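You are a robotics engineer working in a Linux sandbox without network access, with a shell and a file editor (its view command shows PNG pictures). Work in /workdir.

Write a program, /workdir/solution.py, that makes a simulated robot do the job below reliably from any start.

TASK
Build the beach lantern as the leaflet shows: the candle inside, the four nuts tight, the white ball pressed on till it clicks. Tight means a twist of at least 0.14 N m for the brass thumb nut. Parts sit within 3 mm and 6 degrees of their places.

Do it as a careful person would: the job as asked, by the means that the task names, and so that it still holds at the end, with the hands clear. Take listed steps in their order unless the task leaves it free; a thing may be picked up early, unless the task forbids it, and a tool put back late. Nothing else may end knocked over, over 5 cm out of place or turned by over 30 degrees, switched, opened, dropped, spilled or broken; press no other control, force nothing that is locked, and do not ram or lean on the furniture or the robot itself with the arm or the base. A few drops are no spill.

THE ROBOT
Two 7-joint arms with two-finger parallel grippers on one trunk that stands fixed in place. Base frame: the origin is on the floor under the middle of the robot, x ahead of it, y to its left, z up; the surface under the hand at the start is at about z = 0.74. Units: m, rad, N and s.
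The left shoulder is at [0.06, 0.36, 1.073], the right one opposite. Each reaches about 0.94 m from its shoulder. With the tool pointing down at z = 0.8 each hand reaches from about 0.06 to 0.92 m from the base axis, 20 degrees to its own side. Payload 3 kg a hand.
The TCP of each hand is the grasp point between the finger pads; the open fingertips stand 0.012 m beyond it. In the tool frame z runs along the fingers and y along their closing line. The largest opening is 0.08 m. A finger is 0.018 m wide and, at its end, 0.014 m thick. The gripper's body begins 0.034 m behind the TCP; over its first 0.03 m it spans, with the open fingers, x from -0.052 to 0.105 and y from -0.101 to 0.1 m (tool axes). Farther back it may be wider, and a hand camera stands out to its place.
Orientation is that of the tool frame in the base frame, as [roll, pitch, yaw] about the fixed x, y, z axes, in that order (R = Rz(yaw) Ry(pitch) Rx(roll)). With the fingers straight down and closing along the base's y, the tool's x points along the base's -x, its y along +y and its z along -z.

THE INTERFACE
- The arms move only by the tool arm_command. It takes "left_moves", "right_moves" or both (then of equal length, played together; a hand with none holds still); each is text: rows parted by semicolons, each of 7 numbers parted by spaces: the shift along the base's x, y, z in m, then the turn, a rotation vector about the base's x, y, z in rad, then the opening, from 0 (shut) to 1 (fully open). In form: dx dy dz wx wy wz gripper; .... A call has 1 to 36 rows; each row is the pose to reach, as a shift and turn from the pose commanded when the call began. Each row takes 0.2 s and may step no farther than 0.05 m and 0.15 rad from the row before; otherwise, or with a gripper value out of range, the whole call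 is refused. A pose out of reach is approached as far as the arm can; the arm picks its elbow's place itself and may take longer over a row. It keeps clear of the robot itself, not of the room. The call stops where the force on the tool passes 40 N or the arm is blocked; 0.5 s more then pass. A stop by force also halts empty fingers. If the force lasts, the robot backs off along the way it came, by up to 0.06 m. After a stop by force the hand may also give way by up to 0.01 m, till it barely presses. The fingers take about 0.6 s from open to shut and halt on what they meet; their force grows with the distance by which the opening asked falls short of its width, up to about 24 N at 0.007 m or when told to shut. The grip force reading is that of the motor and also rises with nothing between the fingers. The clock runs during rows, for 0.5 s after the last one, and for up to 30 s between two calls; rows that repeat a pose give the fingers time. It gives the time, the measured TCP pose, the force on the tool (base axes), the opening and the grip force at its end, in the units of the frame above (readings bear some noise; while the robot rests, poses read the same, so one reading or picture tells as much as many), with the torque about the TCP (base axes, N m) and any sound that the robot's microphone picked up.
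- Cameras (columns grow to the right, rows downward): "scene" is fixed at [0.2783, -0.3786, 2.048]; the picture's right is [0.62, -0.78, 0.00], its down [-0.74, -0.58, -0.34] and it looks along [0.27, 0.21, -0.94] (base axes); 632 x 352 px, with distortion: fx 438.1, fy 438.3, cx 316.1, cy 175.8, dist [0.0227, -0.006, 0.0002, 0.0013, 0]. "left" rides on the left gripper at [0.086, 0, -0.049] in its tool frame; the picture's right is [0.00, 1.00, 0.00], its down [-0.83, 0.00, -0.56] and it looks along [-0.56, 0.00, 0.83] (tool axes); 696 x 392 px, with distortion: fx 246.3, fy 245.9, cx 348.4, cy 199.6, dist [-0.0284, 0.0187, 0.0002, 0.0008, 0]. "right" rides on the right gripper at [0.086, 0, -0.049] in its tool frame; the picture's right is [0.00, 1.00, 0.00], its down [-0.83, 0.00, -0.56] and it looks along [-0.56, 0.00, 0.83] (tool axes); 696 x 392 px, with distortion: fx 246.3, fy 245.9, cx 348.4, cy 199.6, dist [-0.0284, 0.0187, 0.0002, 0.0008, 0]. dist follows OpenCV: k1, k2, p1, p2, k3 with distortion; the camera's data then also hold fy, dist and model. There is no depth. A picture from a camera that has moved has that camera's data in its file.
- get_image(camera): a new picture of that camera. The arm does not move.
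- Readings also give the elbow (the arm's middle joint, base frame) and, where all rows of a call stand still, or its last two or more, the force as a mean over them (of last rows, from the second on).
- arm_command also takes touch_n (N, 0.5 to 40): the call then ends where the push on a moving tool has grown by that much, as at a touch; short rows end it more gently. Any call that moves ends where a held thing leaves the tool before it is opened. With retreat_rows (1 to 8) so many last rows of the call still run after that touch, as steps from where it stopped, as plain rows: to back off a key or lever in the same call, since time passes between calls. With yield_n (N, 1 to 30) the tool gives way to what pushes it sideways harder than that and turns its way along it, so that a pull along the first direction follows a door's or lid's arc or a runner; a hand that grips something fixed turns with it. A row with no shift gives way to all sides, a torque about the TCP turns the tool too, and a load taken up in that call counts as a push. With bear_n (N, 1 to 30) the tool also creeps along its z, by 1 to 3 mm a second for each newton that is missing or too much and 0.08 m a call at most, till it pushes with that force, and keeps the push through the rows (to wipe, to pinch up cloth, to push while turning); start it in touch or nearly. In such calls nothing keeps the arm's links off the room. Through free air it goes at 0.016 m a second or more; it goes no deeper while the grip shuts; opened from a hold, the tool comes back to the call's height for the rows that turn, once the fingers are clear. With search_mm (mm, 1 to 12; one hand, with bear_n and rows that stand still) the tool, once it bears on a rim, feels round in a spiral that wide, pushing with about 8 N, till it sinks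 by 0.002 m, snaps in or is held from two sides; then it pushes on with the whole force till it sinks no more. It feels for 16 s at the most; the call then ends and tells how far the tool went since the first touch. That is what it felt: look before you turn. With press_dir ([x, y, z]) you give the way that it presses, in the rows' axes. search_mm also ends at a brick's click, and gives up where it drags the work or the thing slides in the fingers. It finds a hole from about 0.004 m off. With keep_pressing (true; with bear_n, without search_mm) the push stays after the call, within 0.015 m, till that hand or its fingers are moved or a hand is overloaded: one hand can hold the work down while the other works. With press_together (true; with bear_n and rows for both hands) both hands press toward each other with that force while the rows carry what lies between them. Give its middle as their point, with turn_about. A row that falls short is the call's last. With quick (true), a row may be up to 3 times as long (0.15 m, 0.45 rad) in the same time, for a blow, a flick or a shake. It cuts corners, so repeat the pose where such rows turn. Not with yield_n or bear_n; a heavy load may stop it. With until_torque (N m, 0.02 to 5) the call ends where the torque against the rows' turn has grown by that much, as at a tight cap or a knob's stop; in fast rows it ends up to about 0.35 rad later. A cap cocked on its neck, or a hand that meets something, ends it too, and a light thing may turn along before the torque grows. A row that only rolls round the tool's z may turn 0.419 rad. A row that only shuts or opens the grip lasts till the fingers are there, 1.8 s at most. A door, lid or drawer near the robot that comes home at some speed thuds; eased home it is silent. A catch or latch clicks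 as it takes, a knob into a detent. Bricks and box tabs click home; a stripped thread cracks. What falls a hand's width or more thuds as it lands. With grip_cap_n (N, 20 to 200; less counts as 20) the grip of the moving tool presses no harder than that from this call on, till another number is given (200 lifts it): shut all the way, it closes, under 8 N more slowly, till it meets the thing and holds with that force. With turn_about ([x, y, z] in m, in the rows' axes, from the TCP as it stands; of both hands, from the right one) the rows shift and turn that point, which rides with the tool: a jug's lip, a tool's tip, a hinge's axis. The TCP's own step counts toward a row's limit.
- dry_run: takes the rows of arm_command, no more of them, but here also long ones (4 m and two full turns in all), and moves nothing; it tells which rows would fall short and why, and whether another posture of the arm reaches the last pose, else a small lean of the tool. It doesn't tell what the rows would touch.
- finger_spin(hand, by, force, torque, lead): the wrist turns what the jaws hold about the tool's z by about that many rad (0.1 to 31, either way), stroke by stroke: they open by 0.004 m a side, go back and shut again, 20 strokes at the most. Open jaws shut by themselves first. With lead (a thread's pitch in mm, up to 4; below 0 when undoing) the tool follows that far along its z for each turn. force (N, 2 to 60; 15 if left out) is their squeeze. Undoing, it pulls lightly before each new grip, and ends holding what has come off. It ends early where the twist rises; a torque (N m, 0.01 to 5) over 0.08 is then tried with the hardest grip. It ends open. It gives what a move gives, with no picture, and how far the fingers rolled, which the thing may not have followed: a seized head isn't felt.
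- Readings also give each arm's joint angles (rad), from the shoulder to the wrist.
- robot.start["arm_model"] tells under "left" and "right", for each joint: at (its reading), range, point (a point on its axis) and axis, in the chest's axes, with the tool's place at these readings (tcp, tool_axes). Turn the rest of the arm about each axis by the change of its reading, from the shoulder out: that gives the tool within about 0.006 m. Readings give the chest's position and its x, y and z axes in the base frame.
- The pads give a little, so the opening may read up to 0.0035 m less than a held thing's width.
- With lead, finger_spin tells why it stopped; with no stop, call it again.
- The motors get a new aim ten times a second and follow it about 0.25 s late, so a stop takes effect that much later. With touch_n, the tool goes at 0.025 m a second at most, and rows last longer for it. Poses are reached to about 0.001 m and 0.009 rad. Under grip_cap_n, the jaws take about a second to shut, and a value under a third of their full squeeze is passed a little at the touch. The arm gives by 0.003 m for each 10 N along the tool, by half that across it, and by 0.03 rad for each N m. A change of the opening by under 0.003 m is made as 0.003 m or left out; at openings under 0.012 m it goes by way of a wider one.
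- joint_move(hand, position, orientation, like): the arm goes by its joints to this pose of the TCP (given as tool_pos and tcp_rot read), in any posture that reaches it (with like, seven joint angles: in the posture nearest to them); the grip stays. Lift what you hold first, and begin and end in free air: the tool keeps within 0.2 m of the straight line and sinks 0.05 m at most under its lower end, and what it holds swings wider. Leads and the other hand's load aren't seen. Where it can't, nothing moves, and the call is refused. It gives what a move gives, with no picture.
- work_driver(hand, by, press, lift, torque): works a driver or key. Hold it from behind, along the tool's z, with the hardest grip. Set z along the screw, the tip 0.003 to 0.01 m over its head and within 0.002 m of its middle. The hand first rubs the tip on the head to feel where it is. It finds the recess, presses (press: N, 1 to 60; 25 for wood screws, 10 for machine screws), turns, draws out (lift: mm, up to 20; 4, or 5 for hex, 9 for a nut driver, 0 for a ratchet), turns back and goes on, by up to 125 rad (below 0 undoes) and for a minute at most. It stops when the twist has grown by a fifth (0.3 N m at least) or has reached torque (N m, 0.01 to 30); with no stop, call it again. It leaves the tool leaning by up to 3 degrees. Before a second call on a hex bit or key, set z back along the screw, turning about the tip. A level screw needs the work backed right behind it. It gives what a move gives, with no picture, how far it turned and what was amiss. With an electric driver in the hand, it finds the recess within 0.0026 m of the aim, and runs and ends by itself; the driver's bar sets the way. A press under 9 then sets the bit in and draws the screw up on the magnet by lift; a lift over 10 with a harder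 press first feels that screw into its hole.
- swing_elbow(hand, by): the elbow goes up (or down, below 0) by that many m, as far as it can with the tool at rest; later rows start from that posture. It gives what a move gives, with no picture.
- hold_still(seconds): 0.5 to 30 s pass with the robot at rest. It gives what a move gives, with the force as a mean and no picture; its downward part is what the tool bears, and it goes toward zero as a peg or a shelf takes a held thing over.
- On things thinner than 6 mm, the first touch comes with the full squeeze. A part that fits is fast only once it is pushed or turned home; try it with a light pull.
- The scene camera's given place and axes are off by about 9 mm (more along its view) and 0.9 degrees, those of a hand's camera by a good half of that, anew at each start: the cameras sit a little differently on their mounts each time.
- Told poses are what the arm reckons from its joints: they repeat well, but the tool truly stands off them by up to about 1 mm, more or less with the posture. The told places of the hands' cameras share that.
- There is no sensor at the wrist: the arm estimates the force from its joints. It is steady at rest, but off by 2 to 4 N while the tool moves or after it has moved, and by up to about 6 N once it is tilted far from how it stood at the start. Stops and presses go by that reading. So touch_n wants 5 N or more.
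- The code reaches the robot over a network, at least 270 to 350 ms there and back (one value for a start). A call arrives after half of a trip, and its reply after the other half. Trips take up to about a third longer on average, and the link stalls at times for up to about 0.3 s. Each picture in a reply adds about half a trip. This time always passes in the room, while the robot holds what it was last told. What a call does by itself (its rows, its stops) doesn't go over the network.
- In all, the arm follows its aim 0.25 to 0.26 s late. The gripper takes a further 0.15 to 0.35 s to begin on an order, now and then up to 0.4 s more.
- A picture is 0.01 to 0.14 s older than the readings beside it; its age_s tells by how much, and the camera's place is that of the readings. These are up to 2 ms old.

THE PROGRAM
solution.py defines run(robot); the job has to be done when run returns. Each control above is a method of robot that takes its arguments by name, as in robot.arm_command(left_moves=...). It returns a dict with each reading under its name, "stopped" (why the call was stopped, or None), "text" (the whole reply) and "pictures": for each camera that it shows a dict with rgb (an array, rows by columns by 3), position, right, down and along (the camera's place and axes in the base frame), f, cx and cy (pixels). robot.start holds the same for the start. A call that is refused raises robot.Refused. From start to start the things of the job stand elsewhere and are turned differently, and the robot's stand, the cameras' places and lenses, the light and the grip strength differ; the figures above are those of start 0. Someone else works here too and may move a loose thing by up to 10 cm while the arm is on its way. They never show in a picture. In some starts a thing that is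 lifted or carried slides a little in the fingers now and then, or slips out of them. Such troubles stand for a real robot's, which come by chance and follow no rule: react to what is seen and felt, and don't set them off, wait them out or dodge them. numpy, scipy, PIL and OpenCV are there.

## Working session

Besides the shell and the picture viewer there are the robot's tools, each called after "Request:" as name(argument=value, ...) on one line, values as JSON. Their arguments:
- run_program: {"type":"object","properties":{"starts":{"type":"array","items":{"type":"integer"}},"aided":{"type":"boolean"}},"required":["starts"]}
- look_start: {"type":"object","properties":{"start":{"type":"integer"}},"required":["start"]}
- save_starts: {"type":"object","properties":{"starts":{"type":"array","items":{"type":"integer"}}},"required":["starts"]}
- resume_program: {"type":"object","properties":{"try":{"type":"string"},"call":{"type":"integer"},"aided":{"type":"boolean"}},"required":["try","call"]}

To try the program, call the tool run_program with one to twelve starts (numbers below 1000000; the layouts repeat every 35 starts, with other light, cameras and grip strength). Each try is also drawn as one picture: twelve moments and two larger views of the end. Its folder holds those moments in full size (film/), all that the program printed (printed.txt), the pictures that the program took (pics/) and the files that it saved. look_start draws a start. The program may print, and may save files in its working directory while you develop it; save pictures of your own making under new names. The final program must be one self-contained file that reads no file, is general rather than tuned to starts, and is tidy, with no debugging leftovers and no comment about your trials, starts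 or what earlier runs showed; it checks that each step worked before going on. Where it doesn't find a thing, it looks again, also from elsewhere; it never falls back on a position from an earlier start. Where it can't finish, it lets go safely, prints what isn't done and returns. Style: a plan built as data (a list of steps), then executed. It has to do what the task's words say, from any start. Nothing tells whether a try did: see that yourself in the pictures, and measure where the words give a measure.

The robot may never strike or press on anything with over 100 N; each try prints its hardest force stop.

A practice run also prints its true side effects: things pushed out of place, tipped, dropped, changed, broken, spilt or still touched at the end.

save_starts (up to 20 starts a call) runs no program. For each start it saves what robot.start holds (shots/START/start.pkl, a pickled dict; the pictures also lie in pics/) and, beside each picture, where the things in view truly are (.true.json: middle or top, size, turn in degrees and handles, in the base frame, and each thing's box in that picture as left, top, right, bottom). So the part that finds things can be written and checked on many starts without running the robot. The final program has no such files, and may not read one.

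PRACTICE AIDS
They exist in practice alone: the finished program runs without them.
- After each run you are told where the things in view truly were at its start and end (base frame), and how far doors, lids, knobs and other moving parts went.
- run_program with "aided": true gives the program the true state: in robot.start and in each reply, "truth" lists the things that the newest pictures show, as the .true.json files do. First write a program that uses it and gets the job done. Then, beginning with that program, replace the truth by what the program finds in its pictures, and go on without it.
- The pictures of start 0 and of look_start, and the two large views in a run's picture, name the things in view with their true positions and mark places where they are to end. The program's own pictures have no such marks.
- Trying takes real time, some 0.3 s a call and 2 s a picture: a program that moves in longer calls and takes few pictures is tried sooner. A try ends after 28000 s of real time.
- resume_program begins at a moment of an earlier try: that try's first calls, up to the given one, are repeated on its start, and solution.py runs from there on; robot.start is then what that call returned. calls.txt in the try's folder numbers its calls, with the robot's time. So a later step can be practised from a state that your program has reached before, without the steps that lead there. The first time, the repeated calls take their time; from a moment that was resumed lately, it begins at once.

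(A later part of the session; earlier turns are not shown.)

Request:
run_program(starts=[203,208,210,211,212,213,214,215,216,217,218,219])

```text
start 203: the program ran to its end; ended at 1773 s after 573 calls; force stops 0; side effects: none; picture: runs/031_start203/film.png
truly, at the start (base frame, m): lantern base middle [0.698, -0.164, 0.809], turned -86.0 degrees; grooved post middle [0.628, 0.022, 0.802], turned -91.0 degrees; sea-glass pane middle [0.777, 0.044, 0.795], turned -1.0 degrees; grooved post middle [0.629, 0.072, 0.802], turned -91.0 degrees; sea-glass pane middle [0.778, 0.094, 0.795], turned -1.0 degrees; grooved post middle [0.63, 0.122, 0.802], turned -91.0 degrees; sea-glass pane middle [0.778, 0.144, 0.795], turned -1.0 degrees; grooved post middle [0.632, 0.172, 0.802], turned -91.0 degrees; sea-glass pane middle [0.779, 0.194, 0.795], turned -1.0 degrees; brass candle cup middle [0.58, -0.264, 0.749], turned -85.0 degrees; cream votive candle middle [0.534, -0.386, 0.769], turned -134.0 degrees; top frame middle [0.769, -0.339, 0.745], turned -91.0 degrees; copper hood middle [0.769, -0.494, 0.768], turned 147.0 degrees; brass thumb nut middle [0.527, -0.162, 0.746], turned 99.0 degrees; brass thumb nut middle [0.683, 0.041, 0.746], turned 82.0 degrees; brass thumb nut middle [0.606, -0.154, 0.746], turned -94.0 degrees
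truly, at the end (base frame, m): lantern base middle [0.481, -0.025, 0.809], turned -91.0 degrees; grooved post middle [0.527, -0.073, 0.808], turned 88.0 degrees; grooved post middle [0.435, 0.023, 0.808], turned -90.0 degrees; sea-glass pane middle [0.481, -0.071, 0.809], turned -1.0 degrees; grooved post middle [0.434, -0.071, 0.808], turned 0.0 degrees; sea-glass pane middle [0.435, -0.024, 0.809], turned -91.0 degrees; grooved post middle [0.529, 0.021, 0.808], turned 179.0 degrees; brass candle cup middle [0.481, -0.025, 0.765], turned -56.0 degrees; cream votive candle middle [0.482, -0.025, 0.788], turned -89.0 degrees; top frame middle [0.482, -0.026, 0.865], turned -91.0 degrees; copper hood middle [0.482, -0.025, 0.891], turned -170.0 degrees; brass thumb nut middle [0.528, -0.073, 0.876], turned 102.0 degrees; brass thumb nut middle [0.434, -0.072, 0.876], turned -92.0 degrees; brass thumb nut middle [0.529, 0.021, 0.876], turned 157.0 degrees; white ball middle [0.482, -0.025, 0.919], turned 25.0 degrees
The lantern is built.

start 208: the program ran to its end; ended at 1810 s after 580 calls; force stops 0; side effects: none; picture: runs/031_start208/film.png
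truly, at the start (base frame, m): lantern base middle [0.535, -0.109, 0.809], turned -133.0 degrees; grooved post middle [0.553, 0.042, 0.802], turned -90.0 degrees; sea-glass pane middle [0.759, 0.061, 0.795], turned 13.0 degrees; grooved post middle [0.552, 0.092, 0.802], turned -90.0 degrees; sea-glass pane middle [0.747, 0.11, 0.795], turned 13.0 degrees; grooved post middle [0.552, 0.142, 0.802], turned -90.0 degrees; sea-glass pane middle [0.736, 0.159, 0.795], turned 13.0 degrees; grooved post middle [0.552, 0.192, 0.802], turned -90.0 degrees; sea-glass pane middle [0.724, 0.207, 0.795], turned 13.0 degrees; brass candle cup middle [0.877, -0.359, 0.749], turned -120.0 degrees; cream votive candle middle [0.714, -0.027, 0.769], turned 86.0 degrees; top frame middle [0.744, -0.274, 0.745], turned -94.0 degrees; copper hood middle [0.572, -0.492, 0.768], turned 106.0 degrees; brass thumb nut middle [0.596, -0.267, 0.746], turned -19.0 degrees; brass thumb nut middle [0.764, -0.026, 0.754], turned 54.0 degrees; brass thumb nut middle [0.659, -0.075, 0.746], turned -84.0 degrees
truly, at the end (base frame, m): lantern base middle [0.439, -0.08, 0.809], turned -150.0 degrees; grooved post middle [0.375, -0.063, 0.808], turned -60.0 degrees; grooved post middle [0.422, -0.145, 0.808], turned 29.0 degrees; sea-glass pane middle [0.463, -0.122, 0.809], turned 30.0 degrees; grooved post middle [0.503, -0.098, 0.808], turned 122.0 degrees; sea-glass pane middle [0.416, -0.04, 0.809], turned 30.0 degrees; grooved post middle [0.456, -0.016, 0.808], turned -148.0 degrees; sea-glass pane middle [0.399, -0.104, 0.809], turned -60.0 degrees; top frame middle [0.439, -0.081, 0.865], turned -60.0 degrees; copper hood middle [0.44, -0.08, 0.891], turned -180.0 degrees; brass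 thumb nut middle [0.456, -0.016, 0.876], turned 13.0 degrees; brass thumb nut middle [0.503, -0.097, 0.876], turned 43.0 degrees; brass thumb nut middle [0.375, -0.063, 0.876], turned -76.0 degrees; brass thumb nut middle [0.422, -0.144, 0.876], turned 140.0 degrees; white ball middle [0.44, -0.08, 0.919], turned -31.0 degrees; peg strip middle [0.552, 0.117, 0.755], turned -90.0 degrees
The lantern is built.

start 210: the program ran to its end; ended at 1864 s after 596 calls; force stops 0; side effects: none; picture: runs/031_start210/film.png
truly, at the start (base frame, m): lantern base middle [0.628, -0.096, 0.809], turned -86.0 degrees; grooved post middle [0.66, 0.034, 0.802], turned -82.0 degrees; sea-glass pane middle [0.756, 0.054, 0.795], turned -3.0 degrees; grooved post middle [0.653, 0.083, 0.802], turned -82.0 degrees; sea-glass pane middle [0.759, 0.104, 0.795], turned -3.0 degrees; grooved post middle [0.646, 0.133, 0.802], turned -82.0 degrees; sea-glass pane middle [0.762, 0.154, 0.795], turned -3.0 degrees; grooved post middle [0.639, 0.182, 0.802], turned -82.0 degrees; sea-glass pane middle [0.765, 0.204, 0.795], turned -3.0 degrees; brass candle cup middle [0.486, -0.144, 0.749], turned 26.0 degrees; cream votive candle middle [0.489, -0.053, 0.769], turned -21.0 degrees; top frame middle [0.744, -0.299, 0.745], turned -102.0 degrees; copper hood middle [0.634, -0.442, 0.768], turned 156.0 degrees; brass thumb nut middle [0.604, 0.258, 0.746], turned -80.0 degrees; brass thumb nut middle [0.81, -0.028, 0.746], turned 147.0 degrees; brass thumb nut middle [0.883, -0.343, 0.746], turned -138.0 degrees
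truly, at the end (base frame, m): lantern base middle [0.513, 0.005, 0.809], turned -89.0 degrees; grooved post middle [0.467, -0.042, 0.808], turned 1.0 degrees; grooved post middle [0.562, -0.04, 0.808], turned 91.0 degrees; sea-glass pane middle [0.514, -0.041, 0.809], turned 1.0 degrees; grooved post middle [0.466, 0.052, 0.808], turned -89.0 degrees; sea-glass pane middle [0.467, 0.005, 0.809], turned -89.0 degrees; grooved post middle [0.56, 0.054, 0.808], turned -179.0 degrees; sea-glass pane middle [0.512, 0.053, 0.809], turned 1.0 degrees; brass candle cup middle [0.513, 0.006, 0.765], turned 42.0 degrees; cream votive candle middle [0.513, 0.007, 0.788], turned -20.0 degrees; top frame middle [0.513, 0.006, 0.865], turned -89.0 degrees; copper hood middle [0.513, 0.007, 0.891], turned -158.0 degrees; brass thumb nut middle [0.56, 0.053, 0.876], turned -103.0 degrees; brass thumb nut middle [0.466, 0.052, 0.876], turned 161.0 degrees; brass thumb nut middle [0.561, -0.041, 0.876], turned -13.0 degrees; brass thumb nut middle [0.467, -0.042, 0.876], turned 41.0 degrees
The lantern is built.

start 211: the program ran to its end; ended at 1820 s after 571 calls; force stops 0; side effects: none; picture: runs/031_start211/film.png
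truly, at the start (base frame, m): lantern base middle [0.559, -0.142, 0.809], turned -36.0 degrees; grooved post middle [0.591, 0.011, 0.802], turned -118.0 degrees; sea-glass pane middle [0.807, 0.0, 0.795], turned -2.0 degrees; grooved post middle [0.615, 0.056, 0.802], turned -118.0 degrees; sea-glass pane middle [0.808, 0.05, 0.795], turned -2.0 degrees; grooved post middle [0.638, 0.1, 0.802], turned -118.0 degrees; sea-glass pane middle [0.81, 0.1, 0.795], turned -2.0 degrees; grooved post middle [0.661, 0.144, 0.802], turned -118.0 degrees; sea-glass pane middle [0.811, 0.15, 0.795], turned -2.0 degrees; brass candle cup middle [0.576, -0.345, 0.749], turned 20.0 degrees; cream votive candle middle [0.835, -0.497, 0.769], turned 71.0 degrees; top frame middle [0.78, -0.35, 0.745], turned 0.0 degrees; copper hood middle [0.701, -0.525, 0.768], turned -124.0 degrees; brass thumb nut middle [0.756, -0.169, 0.746], turned -19.0 degrees; brass thumb nut middle [0.708, -0.207, 0.746], turned -79.0 degrees; brass thumb nut middle [0.556, -0.417, 0.746], turned 60.0 degrees
truly, at the end (base frame, m): lantern base middle [0.443, 0.039, 0.809], turned -29.0 degrees; grooved post middle [0.507, 0.058, 0.808], turned 152.0 degrees; sea-glass pane middle [0.465, 0.081, 0.809], turned 151.0 degrees; grooved post middle [0.424, 0.103, 0.808], turned -118.0 degrees; sea-glass pane middle [0.484, 0.016, 0.809], turned -118.0 degrees; grooved post middle [0.379, 0.02, 0.808], turned -29.0 degrees; sea-glass pane middle [0.421, -0.002, 0.809], turned -28.0 degrees; grooved post middle [0.462, -0.024, 0.808], turned 61.0 degrees; sea-glass pane middle [0.402, 0.061, 0.809], turned -118.0 degrees; brass candle cup middle [0.442, 0.039, 0.765], turned 66.0 degrees; cream votive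 candle middle [0.441, 0.037, 0.788], turned 118.0 degrees; top frame middle [0.443, 0.039, 0.865], turned 61.0 degrees; copper hood middle [0.443, 0.041, 0.891], turned -62.0 degrees; brass thumb nut middle [0.462, -0.024, 0.876], turned -19.0 degrees; brass thumb nut middle [0.424, 0.103, 0.876], turned -54.0 degrees; brass thumb nut middle [0.507, 0.058, 0.876], turned 100.0 degrees
The lantern is built.

start 212: the program ran to its end; ended at 2198 s after 711 calls; force stops 1, the hardest at 40 N; side effects: none; picture: runs/031_start212/film.png
truly, at the start (base frame, m): lantern base middle [0.62, -0.032, 0.809], turned -175.0 degrees; grooved post middle [0.674, 0.107, 0.802], turned -87.0 degrees; sea-glass pane middle [0.773, 0.101, 0.795], turned -1.0 degrees; grooved post middle [0.671, 0.157, 0.802], turned -87.0 degrees; sea-glass pane middle [0.774, 0.151, 0.795], turned -1.0 degrees; grooved post middle [0.668, 0.207, 0.802], turned -87.0 degrees; sea-glass pane middle [0.776, 0.201, 0.795], turned -1.0 degrees; grooved post middle [0.665, 0.257, 0.802], turned -87.0 degrees; sea-glass pane middle [0.777, 0.251, 0.795], turned -1.0 degrees; brass candle cup middle [0.596, -0.146, 0.749], turned -88.0 degrees; cream votive candle middle [0.665, -0.151, 0.769], turned -16.0 degrees; top frame middle [0.788, -0.237, 0.745], turned -90.0 degrees; copper hood middle [0.889, -0.37, 0.768], turned -23.0 degrees; brass thumb nut middle [0.733, -0.101, 0.746], turned -51.0 degrees; brass thumb nut middle [0.485, -0.028, 0.746], turned 98.0 degrees; brass thumb nut middle [0.74, -0.013, 0.746], turned 166.0 degrees
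truly, at the end (base frame, m): lantern base middle [0.51, 0.019, 0.809], turned 166.0 degrees; grooved post middle [0.544, -0.037, 0.808], turned 166.0 degrees; sea-glass pane middle [0.556, 0.009, 0.809], turned -104.0 degrees; grooved post middle [0.475, 0.077, 0.808], turned -104.0 degrees; sea-glass pane middle [0.499, -0.025, 0.809], turned -14.0 degrees; grooved post middle [0.454, -0.014, 0.808], turned -14.0 degrees; sea-glass pane middle [0.465, 0.032, 0.809], turned -103.0 degrees; grooved post middle [0.567, 0.054, 0.808], turned 166.0 degrees; sea-glass pane middle [0.522, 0.066, 0.809], turned -14.0 degrees; top frame middle [0.51, 0.02, 0.865], turned -104.0 degrees; copper hood middle [0.511, 0.021, 0.891], turned 153.0 degrees; brass thumb nut middle [0.567, 0.054, 0.876], turned -54.0 degrees; brass thumb nut middle [0.453, -0.015, 0.876], turned 95.0 degrees; brass thumb nut middle [0.544, -0.037, 0.876], turned 141.0 degrees; brass thumb nut middle [0.475, 0.076, 0.876], turned -30.0 degrees; white ball middle [0.511, 0.021, 0.919], turned 165.0 degrees
Could not slide post 4 over its rod: the left hand was stopped on its way.
Could not slide post 4 over its rod: the left hand was stopped on its way.
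Could not set the hood into the frame: the right hand was stopped on its way.
The lantern is built.

start 213: the program ran to its end; ended at 1763 s after 585 calls; force stops 0; side effects: none; picture: runs/031_start213/film.png
truly, at the start (base frame, m): lantern base middle [0.553, -0.027, 0.809], turned 176.0 degrees; grooved post middle [0.671, 0.098, 0.802], turned -89.0 degrees; sea-glass pane middle [0.816, 0.094, 0.795], turned 15.0 degrees; grooved post middle [0.671, 0.148, 0.802], turned -89.0 degrees; sea-glass pane middle [0.803, 0.142, 0.795], turned 15.0 degrees; grooved post middle [0.67, 0.198, 0.802], turned -89.0 degrees; sea-glass pane middle [0.789, 0.19, 0.795], turned 15.0 degrees; grooved post middle [0.669, 0.248, 0.802], turned -89.0 degrees; sea-glass pane middle [0.776, 0.239, 0.795], turned 15.0 degrees; brass candle cup middle [0.736, -0.349, 0.749], turned 68.0 degrees; cream votive candle middle [0.639, -0.364, 0.769], turned -85.0 degrees; top frame middle [0.791, -0.232, 0.745], turned -84.0 degrees; copper hood middle [0.646, -0.163, 0.768], turned 31.0 degrees; brass thumb nut middle [0.704, 0.012, 0.746], turned 104.0 degrees; brass thumb nut middle [0.682, -0.046, 0.746], turned 77.0 degrees; brass thumb nut middle [0.745, -0.047, 0.746], turned -149.0 degrees
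truly, at the end (base frame, m): lantern base middle [0.519, -0.019, 0.809], turned 146.0 degrees; grooved post middle [0.453, -0.031, 0.808], turned -35.0 degrees; grooved post middle [0.531, -0.084, 0.808], turned 53.0 degrees; sea-glass pane middle [0.493, -0.058, 0.809], turned -34.0 degrees; top frame middle [0.519, -0.019, 0.865], turned -35.0 degrees; copper hood middle [0.519, -0.019, 0.891], turned 41.0 degrees; brass thumb nut middle [0.507, 0.047, 0.876], turned 92.0 degrees; brass thumb nut middle [0.454, -0.031, 0.876], turned 82.0 degrees; brass thumb nut middle [0.584, -0.007, 0.876], turned -145.0 degrees; brass thumb nut middle [0.531, -0.084, 0.876], turned -172.0 degrees; white ball middle [0.519, -0.019, 0.919], turned -147.0 degrees
The lantern is built.

start 214: the program ran to its end; ended at 1871 s after 594 calls; force stops 0; side effects: none; picture: runs/031_start214/film.png
truly, at the start (base frame, m): lantern base middle [0.698, -0.035, 0.809], turned -96.0 degrees; grooved post middle [0.576, 0.084, 0.802], turned -116.0 degrees; sea-glass pane middle [0.789, 0.136, 0.795], turned -10.0 degrees; grooved post middle [0.598, 0.129, 0.802], turned -116.0 degrees; sea-glass pane middle [0.798, 0.185, 0.795], turned -10.0 degrees; grooved post middle [0.62, 0.174, 0.802], turned -116.0 degrees; sea-glass pane middle [0.807, 0.234, 0.795], turned -10.0 degrees; grooved post middle [0.642, 0.219, 0.802], turned -116.0 degrees; sea-glass pane middle [0.816, 0.283, 0.795], turned -10.0 degrees; brass candle cup middle [0.657, -0.415, 0.749], turned -174.0 degrees; cream votive candle middle [0.569, -0.072, 0.769], turned -168.0 degrees; top frame middle [0.8, -0.258, 0.745], turned -89.0 degrees; copper hood middle [0.934, -0.382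, 0.768], turned 146.0 degrees; brass thumb nut middle [0.654, -0.209, 0.746], turned -92.0 degrees; brass thumb nut middle [0.64, -0.27, 0.746], turned 129.0 degrees; brass thumb nut middle [0.507, -0.264, 0.746], turned 54.0 degrees
truly, at the end (base frame, m): lantern base middle [0.438, 0.035, 0.809], turned -70.0 degrees; grooved post middle [0.467, 0.095, 0.808], turned -159.0 degrees; sea-glass pane middle [0.423, 0.079, 0.809], turned 20.0 degrees; grooved post middle [0.378, 0.063, 0.808], turned -70.0 degrees; sea-glass pane middle [0.455, -0.01, 0.809], turned -160.0 degrees; grooved post middle [0.41, -0.025, 0.808], turned 20.0 degrees; sea-glass pane middle [0.395, 0.019, 0.809], turned -70.0 degrees; grooved post middle [0.499, 0.006, 0.808], turned 111.0 degrees; sea-glass pane middle [0.483, 0.051, 0.809], turned -70.0 degrees; cream votive candle middle [0.439, 0.033, 0.788], turned -148.0 degrees; top frame middle [0.438, 0.034, 0.865], turned -70.0 degrees; copper hood middle [0.439, 0.035, 0.891], turned 1.0 degrees; brass thumb nut middle [0.378, 0.063, 0.876], turned -63.0 degrees; brass thumb nut middle [0.41, -0.026, 0.876], turned 157.0 degrees; brass thumb nut middle [0.498, 0.007, 0.876], turned 64.0 degrees; brass thumb nut middle [0.466, 0.095, 0.876], turned -87.0 degrees
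Could not stand the candle in the cup: the candle met something above its place.
Could not screw nut 2 on: the fingers missed the nut.
The lantern is built.

start 215: the program ran to its end; ended at 2377 s after 952 calls; force stops 0; side effects: none; picture: runs/031_start215/film.png
truly, at the start (base frame, m): lantern base middle [0.679, -0.023, 0.809], turned 88.0 degrees; grooved post middle [0.62, 0.122, 0.802], turned -75.0 degrees; sea-glass pane middle [0.781, 0.091, 0.795], turned -6.0 degrees; grooved post middle [0.608, 0.17, 0.802], turned -75.0 degrees; sea-glass pane middle [0.786, 0.141, 0.795], turned -6.0 degrees; grooved post middle [0.595, 0.219, 0.802], turned -75.0 degrees; sea-glass pane middle [0.791, 0.191, 0.795], turned -6.0 degrees; grooved post middle [0.582, 0.267, 0.802], turned -75.0 degrees; sea-glass pane middle [0.796, 0.24, 0.795], turned -6.0 degrees; brass candle cup middle [0.597, -0.238, 0.749], turned -68.0 degrees; cream votive candle middle [0.494, -0.28, 0.769], turned 96.0 degrees; top frame middle [0.774, -0.291, 0.745], turned -96.0 degrees; copper hood middle [0.919, -0.378, 0.768], turned -84.0 degrees; brass thumb nut middle [0.767, -0.144, 0.746], turned -76.0 degrees; brass thumb nut middle [0.613, -0.124, 0.746], turned -15.0 degrees; brass thumb nut middle [0.86, -0.035, 0.749], turned 80.0 degrees
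truly, at the end (base frame, m): 
Could not screw nut 2 on: the lantern turns with the nut.
Could not screw nut 4 on: the fingers missed the nut.
Could not screw nut 4 on: the hand met something on its way to the nut.
Could not screw nut 4 on: the hand met something on its way to the nut.
Could not screw nut 4 on: the nut won't go in.
Could not screw nut 4 on: the nut won't go in.
Could not screw nut 4 on: the nut won't go in.
Not done: screw nut 4 on; tighten nut 1; tighten nut 2; tighten nut 3; tighten nut 4; set the hood into the frame; set the ball on the hood's pin; press the ball till it clicks.

start 216: the program ran to its end; ended at 1013 s after 433 calls; force stops 1, the hardest at 40 N; side effects: none; picture: runs/031_start216/film.png
truly, at the start (base frame, m): lantern base middle [0.58, -0.068, 0.809], turned -110.0 degrees; grooved post middle [0.723, 0.102, 0.802], turned -91.0 degrees; sea-glass pane middle [0.821, 0.14, 0.795], turned -1.0 degrees; grooved post middle [0.725, 0.152, 0.802], turned -91.0 degrees; sea-glass pane middle [0.822, 0.19, 0.795], turned -1.0 degrees; grooved post middle [0.726, 0.202, 0.802], turned -91.0 degrees; sea-glass pane middle [0.823, 0.24, 0.795], turned -1.0 degrees; grooved post middle [0.727, 0.252, 0.802], turned -91.0 degrees; sea-glass pane middle [0.825, 0.29, 0.795], turned -1.0 degrees; brass candle cup middle [0.644, 0.091, 0.749], turned -42.0 degrees; cream votive candle middle [0.69, -0.268, 0.769], turned 91.0 degrees; top frame middle [0.838, -0.237, 0.745], turned -90.0 degrees; copper hood middle [0.882, -0.402, 0.768], turned 122.0 degrees; brass thumb nut middle [0.809, -0.098, 0.746], turned -158.0 degrees; brass thumb nut middle [0.694, -0.079, 0.746], turned 61.0 degrees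; brass thumb nut middle [0.633, -0.182, 0.746], turned -94.0 degrees
truly, at the end (base frame, m): lantern base middle [0.52, -0.019, 0.809], turned -65.0 degrees; grooved post middle [0.458, 0.004, 0.808], turned -65.0 degrees; sea-glass pane middle [0.501, 0.024, 0.809], turned -156.0 degrees; grooved post middle [0.499, -0.081, 0.808], turned 25.0 degrees; sea-glass pane middle [0.564, 0.001, 0.809], turned -65.0 degrees; grooved post middle [0.543, 0.043, 0.808], turned -154.0 degrees; sea-glass pane middle [0.542, -0.061, 0.809], turned -154.0 degrees; grooved post middle [0.583, -0.041, 0.808], turned 115.0 degrees; sea-glass pane middle [0.478, -0.039, 0.809], turned -64.0 degrees; brass candle cup middle [0.52, -0.019, 0.765], turned -107.0 degrees; cream votive candle middle [0.519, -0.02, 0.788], turned 115.0 degrees; top frame middle [0.753, -0.154, 0.757], turned -83.0 degrees; copper hood middle [0.882, -0.402, 0.768], turned 122.0 degrees; brass thumb nut middle [0.809, -0.098, 0.746], turned -158.0 degrees; brass thumb nut middle [0.694, -0.079, 0.746], turned 61.0 degrees; brass thumb nut middle [0.633, -0.182, 0.746], turned -94.0 degrees
Could not lay the top frame on: the right hand was stopped on its way.
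Could not lay the top frame on: the top frame is not where it was.
Could not lay the top frame on: the top frame is not where it was.
Could not lay the top frame on: the top frame is not where it was.
Could not lay the top frame on: no top frame is to be seen.
Could not lay the top frame on: the top frame is not where it was.
Not done: lay the top frame on; screw nut 1 on; screw nut 2 on; screw nut 3 on; screw nut 4 on; tighten nut 1; tighten nut 2; tighten nut 3; tighten nut 4; set the hood into the frame; set the ball on the hood's pin; press the ball till it clicks.

start 217: the program ran to its end; ended at 1907 s after 642 calls; force stops 0; side effects: none; picture: runs/031_start217/film.png
truly, at the start (base frame, m): lantern base middle [0.701, -0.059, 0.809], turned -93.0 degrees; grooved post middle [0.505, 0.059, 0.802], turned -112.0 degrees; sea-glass pane middle [0.801, 0.082, 0.795], turned -2.0 degrees; grooved post middle [0.524, 0.106, 0.802], turned -112.0 degrees; sea-glass pane middle [0.802, 0.132, 0.795], turned -2.0 degrees; grooved post middle [0.542, 0.152, 0.802], turned -112.0 degrees; sea-glass pane middle [0.804, 0.182, 0.795], turned -2.0 degrees; grooved post middle [0.561, 0.199, 0.802], turned -112.0 degrees; sea-glass pane middle [0.806, 0.232, 0.795], turned -2.0 degrees; brass candle cup middle [0.791, -0.283, 0.749], turned 146.0 degrees; cream votive candle middle [0.51, -0.146, 0.769], turned 122.0 degrees; top frame middle [0.844, -0.416, 0.745], turned -106.0 degrees; copper hood middle [0.55, -0.441, 0.768], turned 165.0 degrees; brass thumb nut middle [0.554, -0.06, 0.746], turned 24.0 degrees; brass thumb nut middle [0.828, -0.09, 0.754], turned 91.0 degrees; brass thumb nut middle [0.706, 0.072, 0.746],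 turned -74.0 degrees
truly, at the end (base frame, m): lantern base middle [0.619, -0.038, 0.809], turned -124.0 degrees; grooved post middle [0.632, -0.103, 0.808], turned 54.0 degrees; sea-glass pane middle [0.646, 0.0, 0.809], turned -34.0 degrees; grooved post middle [0.554, -0.05, 0.808], turned -34.0 degrees; sea-glass pane middle [0.658, -0.064, 0.809], turned -124.0 degrees; grooved post middle [0.606, 0.027, 0.808], turned -124.0 degrees; sea-glass pane middle [0.593, -0.077, 0.809], turned -34.0 degrees; grooved post middle [0.684, -0.026, 0.808], turned 147.0 degrees; sea-glass pane middle [0.581, -0.012, 0.809], turned -125.0 degrees; top frame middle [0.619, -0.039, 0.865], turned -34.0 degrees; copper hood middle [0.62, -0.039, 0.891], turned -124.0 degrees; brass thumb nut middle [0.607, 0.027, 0.876], turned 47.0 degrees; brass thumb nut middle [0.684, -0.026, 0.876], turned 56.0 degrees; brass thumb nut middle [0.554, -0.05, 0.876], turned -147.0 degrees; brass thumb nut middle [0.631, -0.103, 0.876], turned -4.0 degrees; white ball middle [0.62, -0.039, 0.919], turned 32.0 degrees
Could not screw nut 3 on: the nut is not where it was.
Could not screw nut 4 on: the right hand was stopped on its way.
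The lantern is built.

start 218: the program ran to its end; ended at 2335 s after 816 calls; force stops 0; side effects: none; picture: runs/031_start218/film.png
truly, at the start (base frame, m): lantern base middle [0.528, -0.047, 0.809], turned -118.0 degrees; grooved post middle [0.655, 0.015, 0.802], turned -96.0 degrees; sea-glass pane middle [0.804, 0.059, 0.795], turned 8.0 degrees; grooved post middle [0.66, 0.065, 0.802], turned -96.0 degrees; sea-glass pane middle [0.797, 0.109, 0.795], turned 8.0 degrees; grooved post middle [0.665, 0.115, 0.802], turned -96.0 degrees; sea-glass pane middle [0.791, 0.159, 0.795], turned 8.0 degrees; grooved post middle [0.67, 0.165, 0.802], turned -96.0 degrees; sea-glass pane middle [0.784, 0.208, 0.795], turned 8.0 degrees; brass candle cup middle [0.517, -0.357, 0.749], turned 98.0 degrees; cream votive candle middle [0.592, -0.456, 0.769], turned 115.0 degrees; top frame middle [0.749, -0.299, 0.745], turned -76.0 degrees; copper hood middle [0.847, -0.476, 0.768], turned -28.0 degrees; brass thumb nut middle [0.691, 0.252, 0.746], turned -75.0 degrees; brass thumb nut middle [0.804, -0.115, 0.754], turned 68.0 degrees; brass thumb nut middle [0.68, -0.081, 0.746], turned 9.0 degrees
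truly, at the end (base frame, m): lantern base middle [0.503, -0.021, 0.809], turned -89.0 degrees; grooved post middle [0.457, -0.069, 0.808], turned 1.0 degrees; grooved post middle [0.455, 0.025, 0.808], turned -89.0 degrees; grooved post middle [0.55, 0.027, 0.808], turned -177.0 degrees; sea-glass pane middle [0.505, -0.069, 0.809], turned 1.0 degrees; grooved post middle [0.551, -0.067, 0.808], turned 91.0 degrees; sea-glass pane middle [0.456, -0.022, 0.809], turned -89.0 degrees; top frame middle [0.504, -0.021, 0.865], turned 1.0 degrees; copper hood middle [0.505, -0.021, 0.891], turned 18.0 degrees; brass thumb nut middle [0.456, 0.026, 0.876], turned -119.0 degrees; brass thumb nut middle [0.55, 0.027, 0.876], turned 76.0 degrees; brass thumb nut middle [0.457, -0.068, 0.876], turned 21.0 degrees; brass thumb nut middle [0.551, -0.067, 0.876], turned -130.0 degrees; white ball middle [0.505, -0.021, 0.919], turned -171.0 degrees
Could not tighten nut 2: the nut does not grow tight.
Could not tighten nut 2: the nut does not grow tight.
The lantern is built.

start 219: the program ran to its end; ended at 2125 s after 678 calls; force stops 0; side effects: none; picture: runs/031_start219/film.png
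truly, at the start (base frame, m): lantern base middle [0.749, -0.062, 0.809], turned -92.0 degrees; grooved post middle [0.72, 0.127, 0.802], turned -88.0 degrees; sea-glass pane middle [0.818, 0.103, 0.795], turned -12.0 degrees; grooved post middle [0.718, 0.177, 0.802], turned -88.0 degrees; sea-glass pane middle [0.828, 0.152, 0.795], turned -12.0 degrees; grooved post middle [0.716, 0.227, 0.802], turned -88.0 degrees; sea-glass pane middle [0.839, 0.201, 0.795], turned -12.0 degrees; grooved post middle [0.714, 0.277, 0.802], turned -88.0 degrees; sea-glass pane middle [0.849, 0.25, 0.795], turned -12.0 degrees; brass candle cup middle [0.67, -0.426, 0.749], turned -101.0 degrees; cream votive candle middle [0.558, -0.111, 0.769], turned 169.0 degrees; top frame middle [0.802, -0.273, 0.745], turned -6.0 degrees; copper hood middle [0.925, -0.434, 0.768], turned 127.0 degrees; brass thumb nut middle [0.867, -0.124, 0.754], turned -86.0 degrees; brass thumb nut middle [0.678, -0.204, 0.746], turned -152.0 degrees; brass thumb nut middle [0.658, 0.13, 0.746], turned -120.0 degrees
truly, at the end (base frame, m): lantern base middle [0.471, 0.039, 0.809], turned -129.0 degrees; grooved post middle [0.405, 0.031, 0.808], turned -39.0 degrees; sea-glass pane middle [0.499, 0.076, 0.809], turned -38.0 degrees; grooved post middle [0.478, -0.027, 0.808], turned 52.0 degrees; sea-glass pane middle [0.441, 0.001, 0.809], turned -39.0 degrees; grooved post middle [0.537, 0.047, 0.808], turned 142.0 degrees; grooved post middle [0.463, 0.105, 0.808], turned -130.0 degrees; sea-glass pane middle [0.507, 0.009, 0.809], turned -128.0 degrees; brass candle cup middle [0.471, 0.039, 0.765], turned -21.0 degrees; cream votive candle middle [0.473, 0.038, 0.788], turned -169.0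 degrees; top frame middle [0.471, 0.039, 0.865], turned 52.0 degrees; copper hood middle [0.472, 0.04, 0.891], turned -2.0 degrees; brass thumb nut middle [0.537, 0.047, 0.876], turned -65.0 degrees; brass thumb nut middle [0.463, 0.105, 0.876], turned -130.0 degrees; brass thumb nut middle [0.478, -0.027, 0.876], turned -148.0 degrees; brass thumb nut middle [0.405, 0.032, 0.876], turned -74.0 degrees
Could not lay the top frame on: the right hand was stopped on its way.
Could not lay the top frame on: the top frame is not in the fingers.
Could not screw nut 4 on: the hand met something on its way to the nut.
Could not screw nut 4 on: the hand met something on its way to the nut.
The lantern is built.
```

```bash
cd /workdir; cmp solution.py /tmp/final_030.py && echo same; cat /tmp/sh.py; for s in 215 216; do echo; echo == $s; awk '{printf "%s:%s%s ", $1, int($2), substr($4,1,1)}' runs/031_start$s/calls.txt | tail -c 2600; done
```

```text
same
import sys
exec(open('/workdir/tools/show.py').read().split("if __name__")[0])
run=sys.argv[1]
ims=[rot(cv2.imread(picfile(run,int(c)))) for c in sys.argv[2:]]
mont(ims,'/workdir/view/a.png',2,1.0,sys.argv[2:])

== 215
693:1858g 694:1860a 695:1861g 696:1863a 697:1863g 698:1866a 699:1866g 700:1868a 701:1870a 702:1870g 703:1872a 704:1873g 705:1875a 706:1875g 707:1878a 708:1878g 709:1880a 710:1882a 711:1887a 712:1892a 713:1893a 714:1896a 715:1900a 716:1901j 717:1904a 718:1908a 719:1908g 720:1912a 721:1912g 722:1915a 723:1915g 724:1918a 725:1920j 726:1923a 727:1923g 728:1927a 729:1928g 730:1930a 731:1933a 732:1934g 733:1938a 734:1938g 735:1941a 736:1943j 737:1946a 738:1947g 739:1951a 740:1951g 741:1963a 742:1963g 743:1967a 744:1968g 745:1972a 746:1973j 747:1977a 748:1977g 749:1981a 750:1982g 751:1986a 752:1987g 753:1993a 754:1995j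 755:2001a 756:2003a 757:2004g 758:2007a 759:2007g 760:2010a 761:2011a 762:2014a 763:2017a 764:2024a 765:2029a 766:2030a 767:2033a 768:2036a 769:2039j 770:2042a 771:2045a 772:2046g 773:2050a 774:2050g 775:2053a 776:2053g 777:2057a 778:2058j 779:2061a 780:2062g 781:2066a 782:2066g 783:2069a 784:2073a 785:2073g 786:2077a 787:2077g 788:2081a 789:2083j 790:2086a 791:2086g 792:2090a 793:2090g 794:2098a 795:2104a 796:2105g 797:2108a 798:2109g 799:2111a 800:2112a 801:2115a 802:2118a 803:2119g 804:2121a 805:2121g 806:2123a 807:2124g 808:2126a 809:2126g 810:2128a 811:2130a 812:2131g 813:2133a 814:2133g 815:2136a 816:2136g 817:2138a 818:2139g 819:2141a 820:2143a 821:2143g 822:2145a 823:2146g 824:2148a 825:2148g 826:2151a 827:2151g 828:2153a 829:2155a 830:2156g 831:2157a 832:2158g 833:2161a 834:2161g 835:2163a 836:2164g 837:2166a 838:2168a 839:2168g 840:2170a 841:2171g 842:2173a 843:2173g 844:2175a 845:2176g 846:2178a 847:2180a 848:2180g 849:2182a 850:2183g 851:2185a 852:2186g 853:2188a 854:2188g 855:2190a 856:2192a 857:2195a 858:2200a 859:2202a 860:2205a 861:2210a 862:2214a 863:2214g 864:2218a 865:2219g 866:2221a 867:2222g 868:2225a 869:2227a 870:2228g 871:2232a 872:2232g 873:2235a 874:2238a 875:2238g 876:2242a 877:2242g 878:2246a 879:2247j 880:2250a 881:2250g 882:2254a 883:2255g 884:2264a 885:2270a 886:2271g 887:2274a 888:2275g 889:2277a 890:2279a 891:2282a 892:2285a 893:2285g 894:2287a 895:2287g 896:2290a 897:2290g 898:2292a 899:2292g 900:2294a 901:2296a 902:2297g 903:2299a 904:2300g 905:2302a 906:2302g 907:2305a 908:2305g 909:2307a 910:2309a 911:2309g 912:2311a 913:2312g 914:2314a 915:2314g 916:2316a 917:2317g 918:2319a 919:2321a 920:2321g 921:2323a 922:2323g 923:2325a 924:2326g 925:2328a 926:2329g 927:2331a 928:2333a 929:2333g 930:2335a 931:2335g 932:2338a 933:2338g 934:2341a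 935:2341g 936:2343a 937:2345a 938:2345g 939:2347a 940:2348g 941:2350a 942:2350g 943:2352a 944:2353g 945:2355a 946:2356a 947:2360a 948:2365a 949:2366a 950:2369a 951:2374a 952:2376a 
== 216
g 146:341a 147:350a 148:352a 149:352g 150:354a 151:355a 152:356g 153:358a 154:358g 155:363a 156:363g 157:367a 158:367g 159:370a 160:371a 161:374a 162:380a 163:381g 164:383a 165:383g 166:386a 167:386g 168:389a 169:397a 170:399a 171:400g 172:401a 173:403a 174:404g 175:406a 176:406g 177:413a 178:413g 179:417a 180:417g 181:419a 182:421a 183:424a 184:427a 185:428g 186:430a 187:430g 188:433a 189:433g 190:436a 191:444a 192:447a 193:447g 194:449a 195:450a 196:451g 197:453a 198:453g 199:459a 200:459g 201:463a 202:463g 203:466a 204:467a 205:470a 206:474a 207:474g 208:476a 209:477g 210:479a 211:480g 212:483a 213:491a 214:491g 215:493a 216:494a 217:495g 218:497a 219:498g 220:503a 221:504g 222:507a 223:508g 224:510a 225:511a 226:514a 227:520a 228:521g 229:523a 230:524g 231:527a 232:527g 233:530a 234:538a 235:538g 236:540a 237:542a 238:542g 239:545a 240:545g 241:552a 242:552g 243:555a 244:556g 245:558a 246:560a 247:563a 248:567a 249:567g 250:570a 251:570g 252:573a 253:573g 254:576a 255:584a 256:584g 257:586a 258:588a 259:588g 260:590a 261:591g 262:595a 263:595g 264:599a 265:599g 266:602a 267:603a 268:606a 269:612a 270:613g 271:615a 272:616g 273:618a 274:619g 275:622a 276:629a 277:630g 278:631a 279:633a 280:633g 281:636a 282:636g 283:643a 284:648a 285:648g 286:652a 287:652g 288:655a 289:657a 290:660a 291:662a 292:663a 293:668a 294:669j 295:672a 296:677a 297:678g 298:681a 299:682g 300:685a 301:685g 302:689a 303:691j 304:694a 305:694g 306:698a 307:699g 308:701a 309:705a 310:706g 311:709a 312:710g 313:713a 314:715j 315:718a 316:719g 317:722a 318:723g 319:735a 320:735g 321:738a 322:742a 323:743j 324:746a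 325:750a 326:750g 327:754a 328:754g 329:757a 330:758g 331:761a 332:763a 333:764g 334:767a 335:768g 336:771a 337:774a 338:775g 339:778a 340:779g 341:782a 342:784j 343:787a 344:787g 345:791a 346:791g 347:806a 348:806g 349:809a 350:812a 351:814j 352:817a 353:820a 354:821g 355:825a 356:825g 357:828a 358:828g 359:831a 360:833j 361:836a 362:836g 363:840a 364:840g 365:843a 366:846a 367:846g 368:850a 369:851g 370:854a 371:856j 372:858a 373:859g 374:863a 375:863g 376:877a 377:877g 378:880a 379:884a 380:885j 381:888a 382:892a 383:893g 384:896a 385:897g 386:900a 387:900g 388:904a 389:905j 390:908a 391:909g 392:913a 393:913g 394:916a 395:920a 396:920g 397:924a 398:924g 399:928a 400:929j 401:933a 402:933g 403:937a 404:937g 405:943a 406:947a 407:947g 408:951a 409:951g 410:954a 411:954g 412:958a 413:960a 414:961g 415:964a 416:965g 417:968a 418:971a 419:971g 420:975a 421:975g 422:979a 423:980j 424:983a 425:983g 426:987a 427:988g 428:1001a 429:1002g 430:1005a 431:1008a 432:1009j 433:1012a 
```

View /workdir/runs/031_start216/film.png

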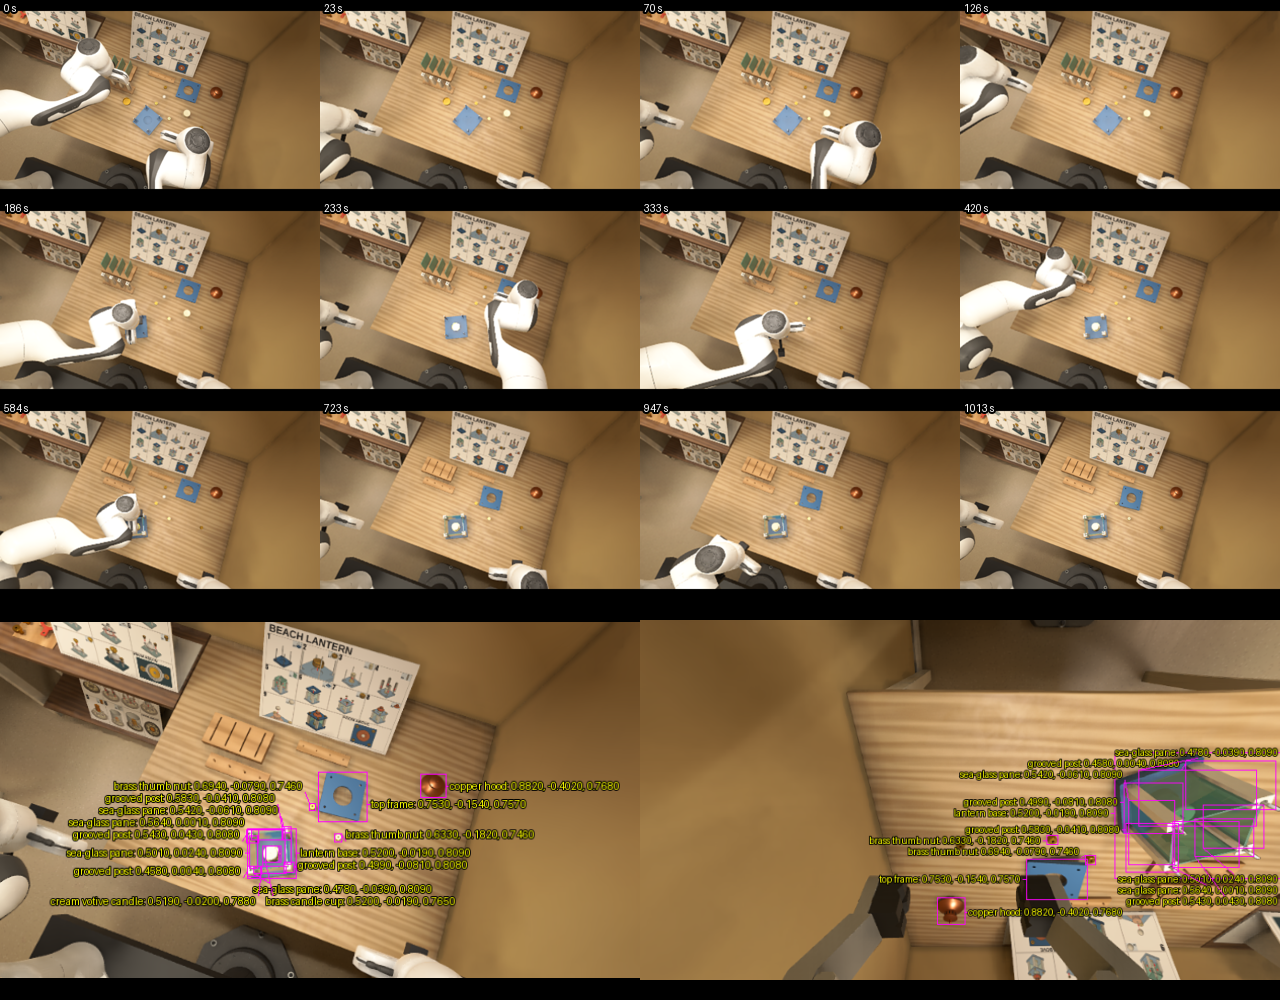

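View /workdir/runs/031_start215/film.png

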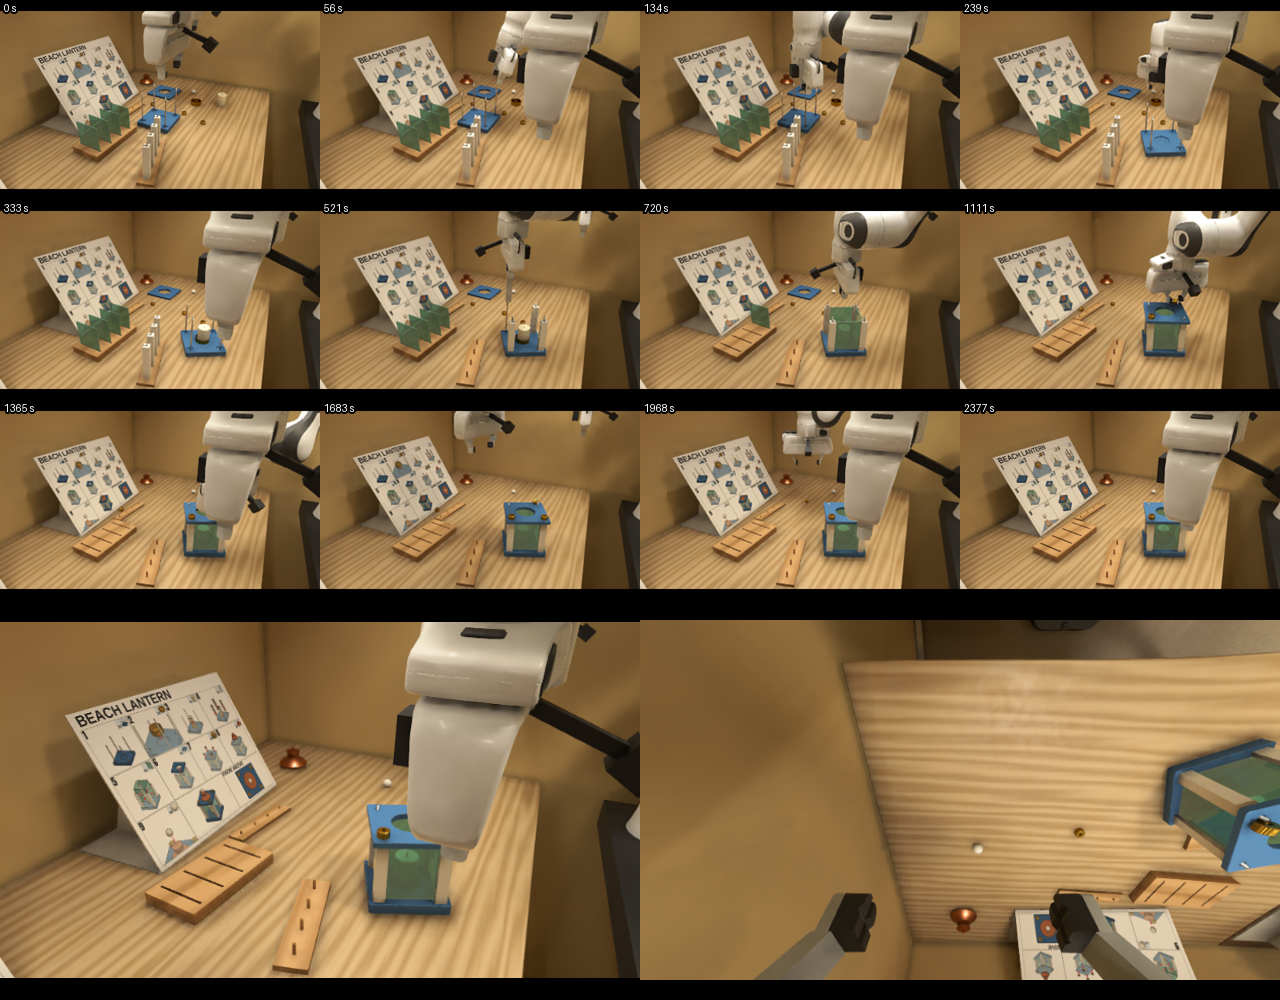

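```bash
cd /workdir; python3 /tmp/sh.py 031_start216 287 301 320 348 410 412 2>&1 | tail -2 || true; python3 /tmp/sh.py 031_start216 287 301 320 348 409 411
```

```text
  File "<string>", line 11, in picfile
ValueError: 410 is not in list
```

View /workdir/view/a.png

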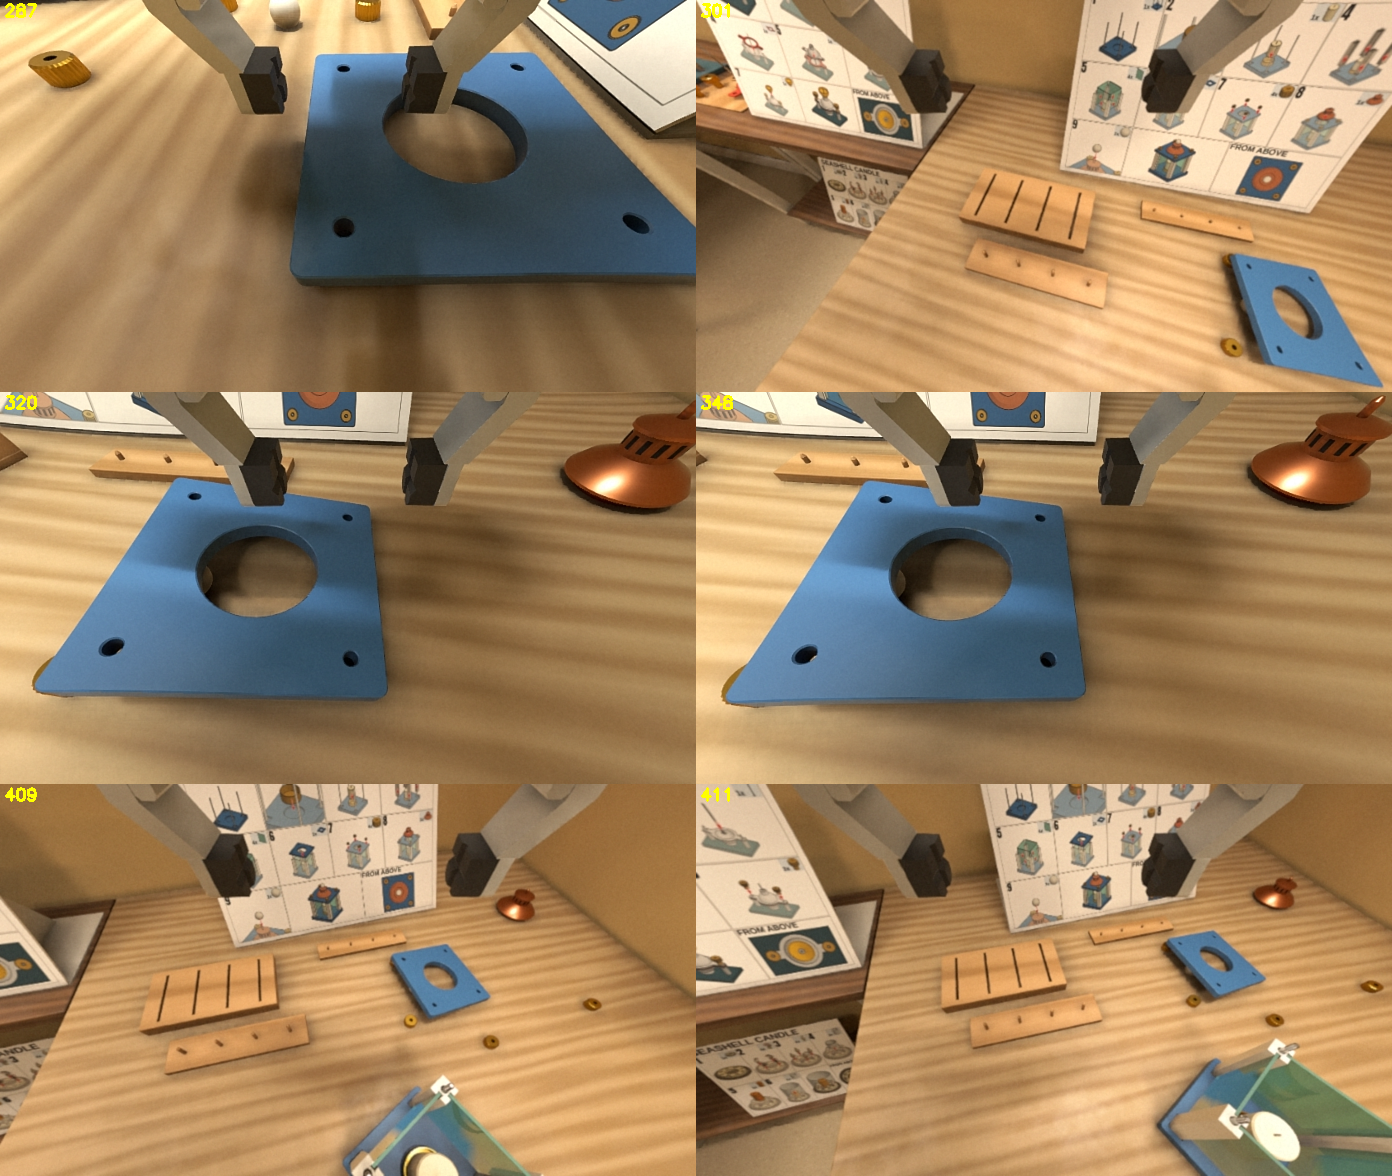

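```bash
cd /workdir; python3 /tmp/sh.py 031_start215 796 798 803 805 807 809 812 816
```

```text
(no output)
```

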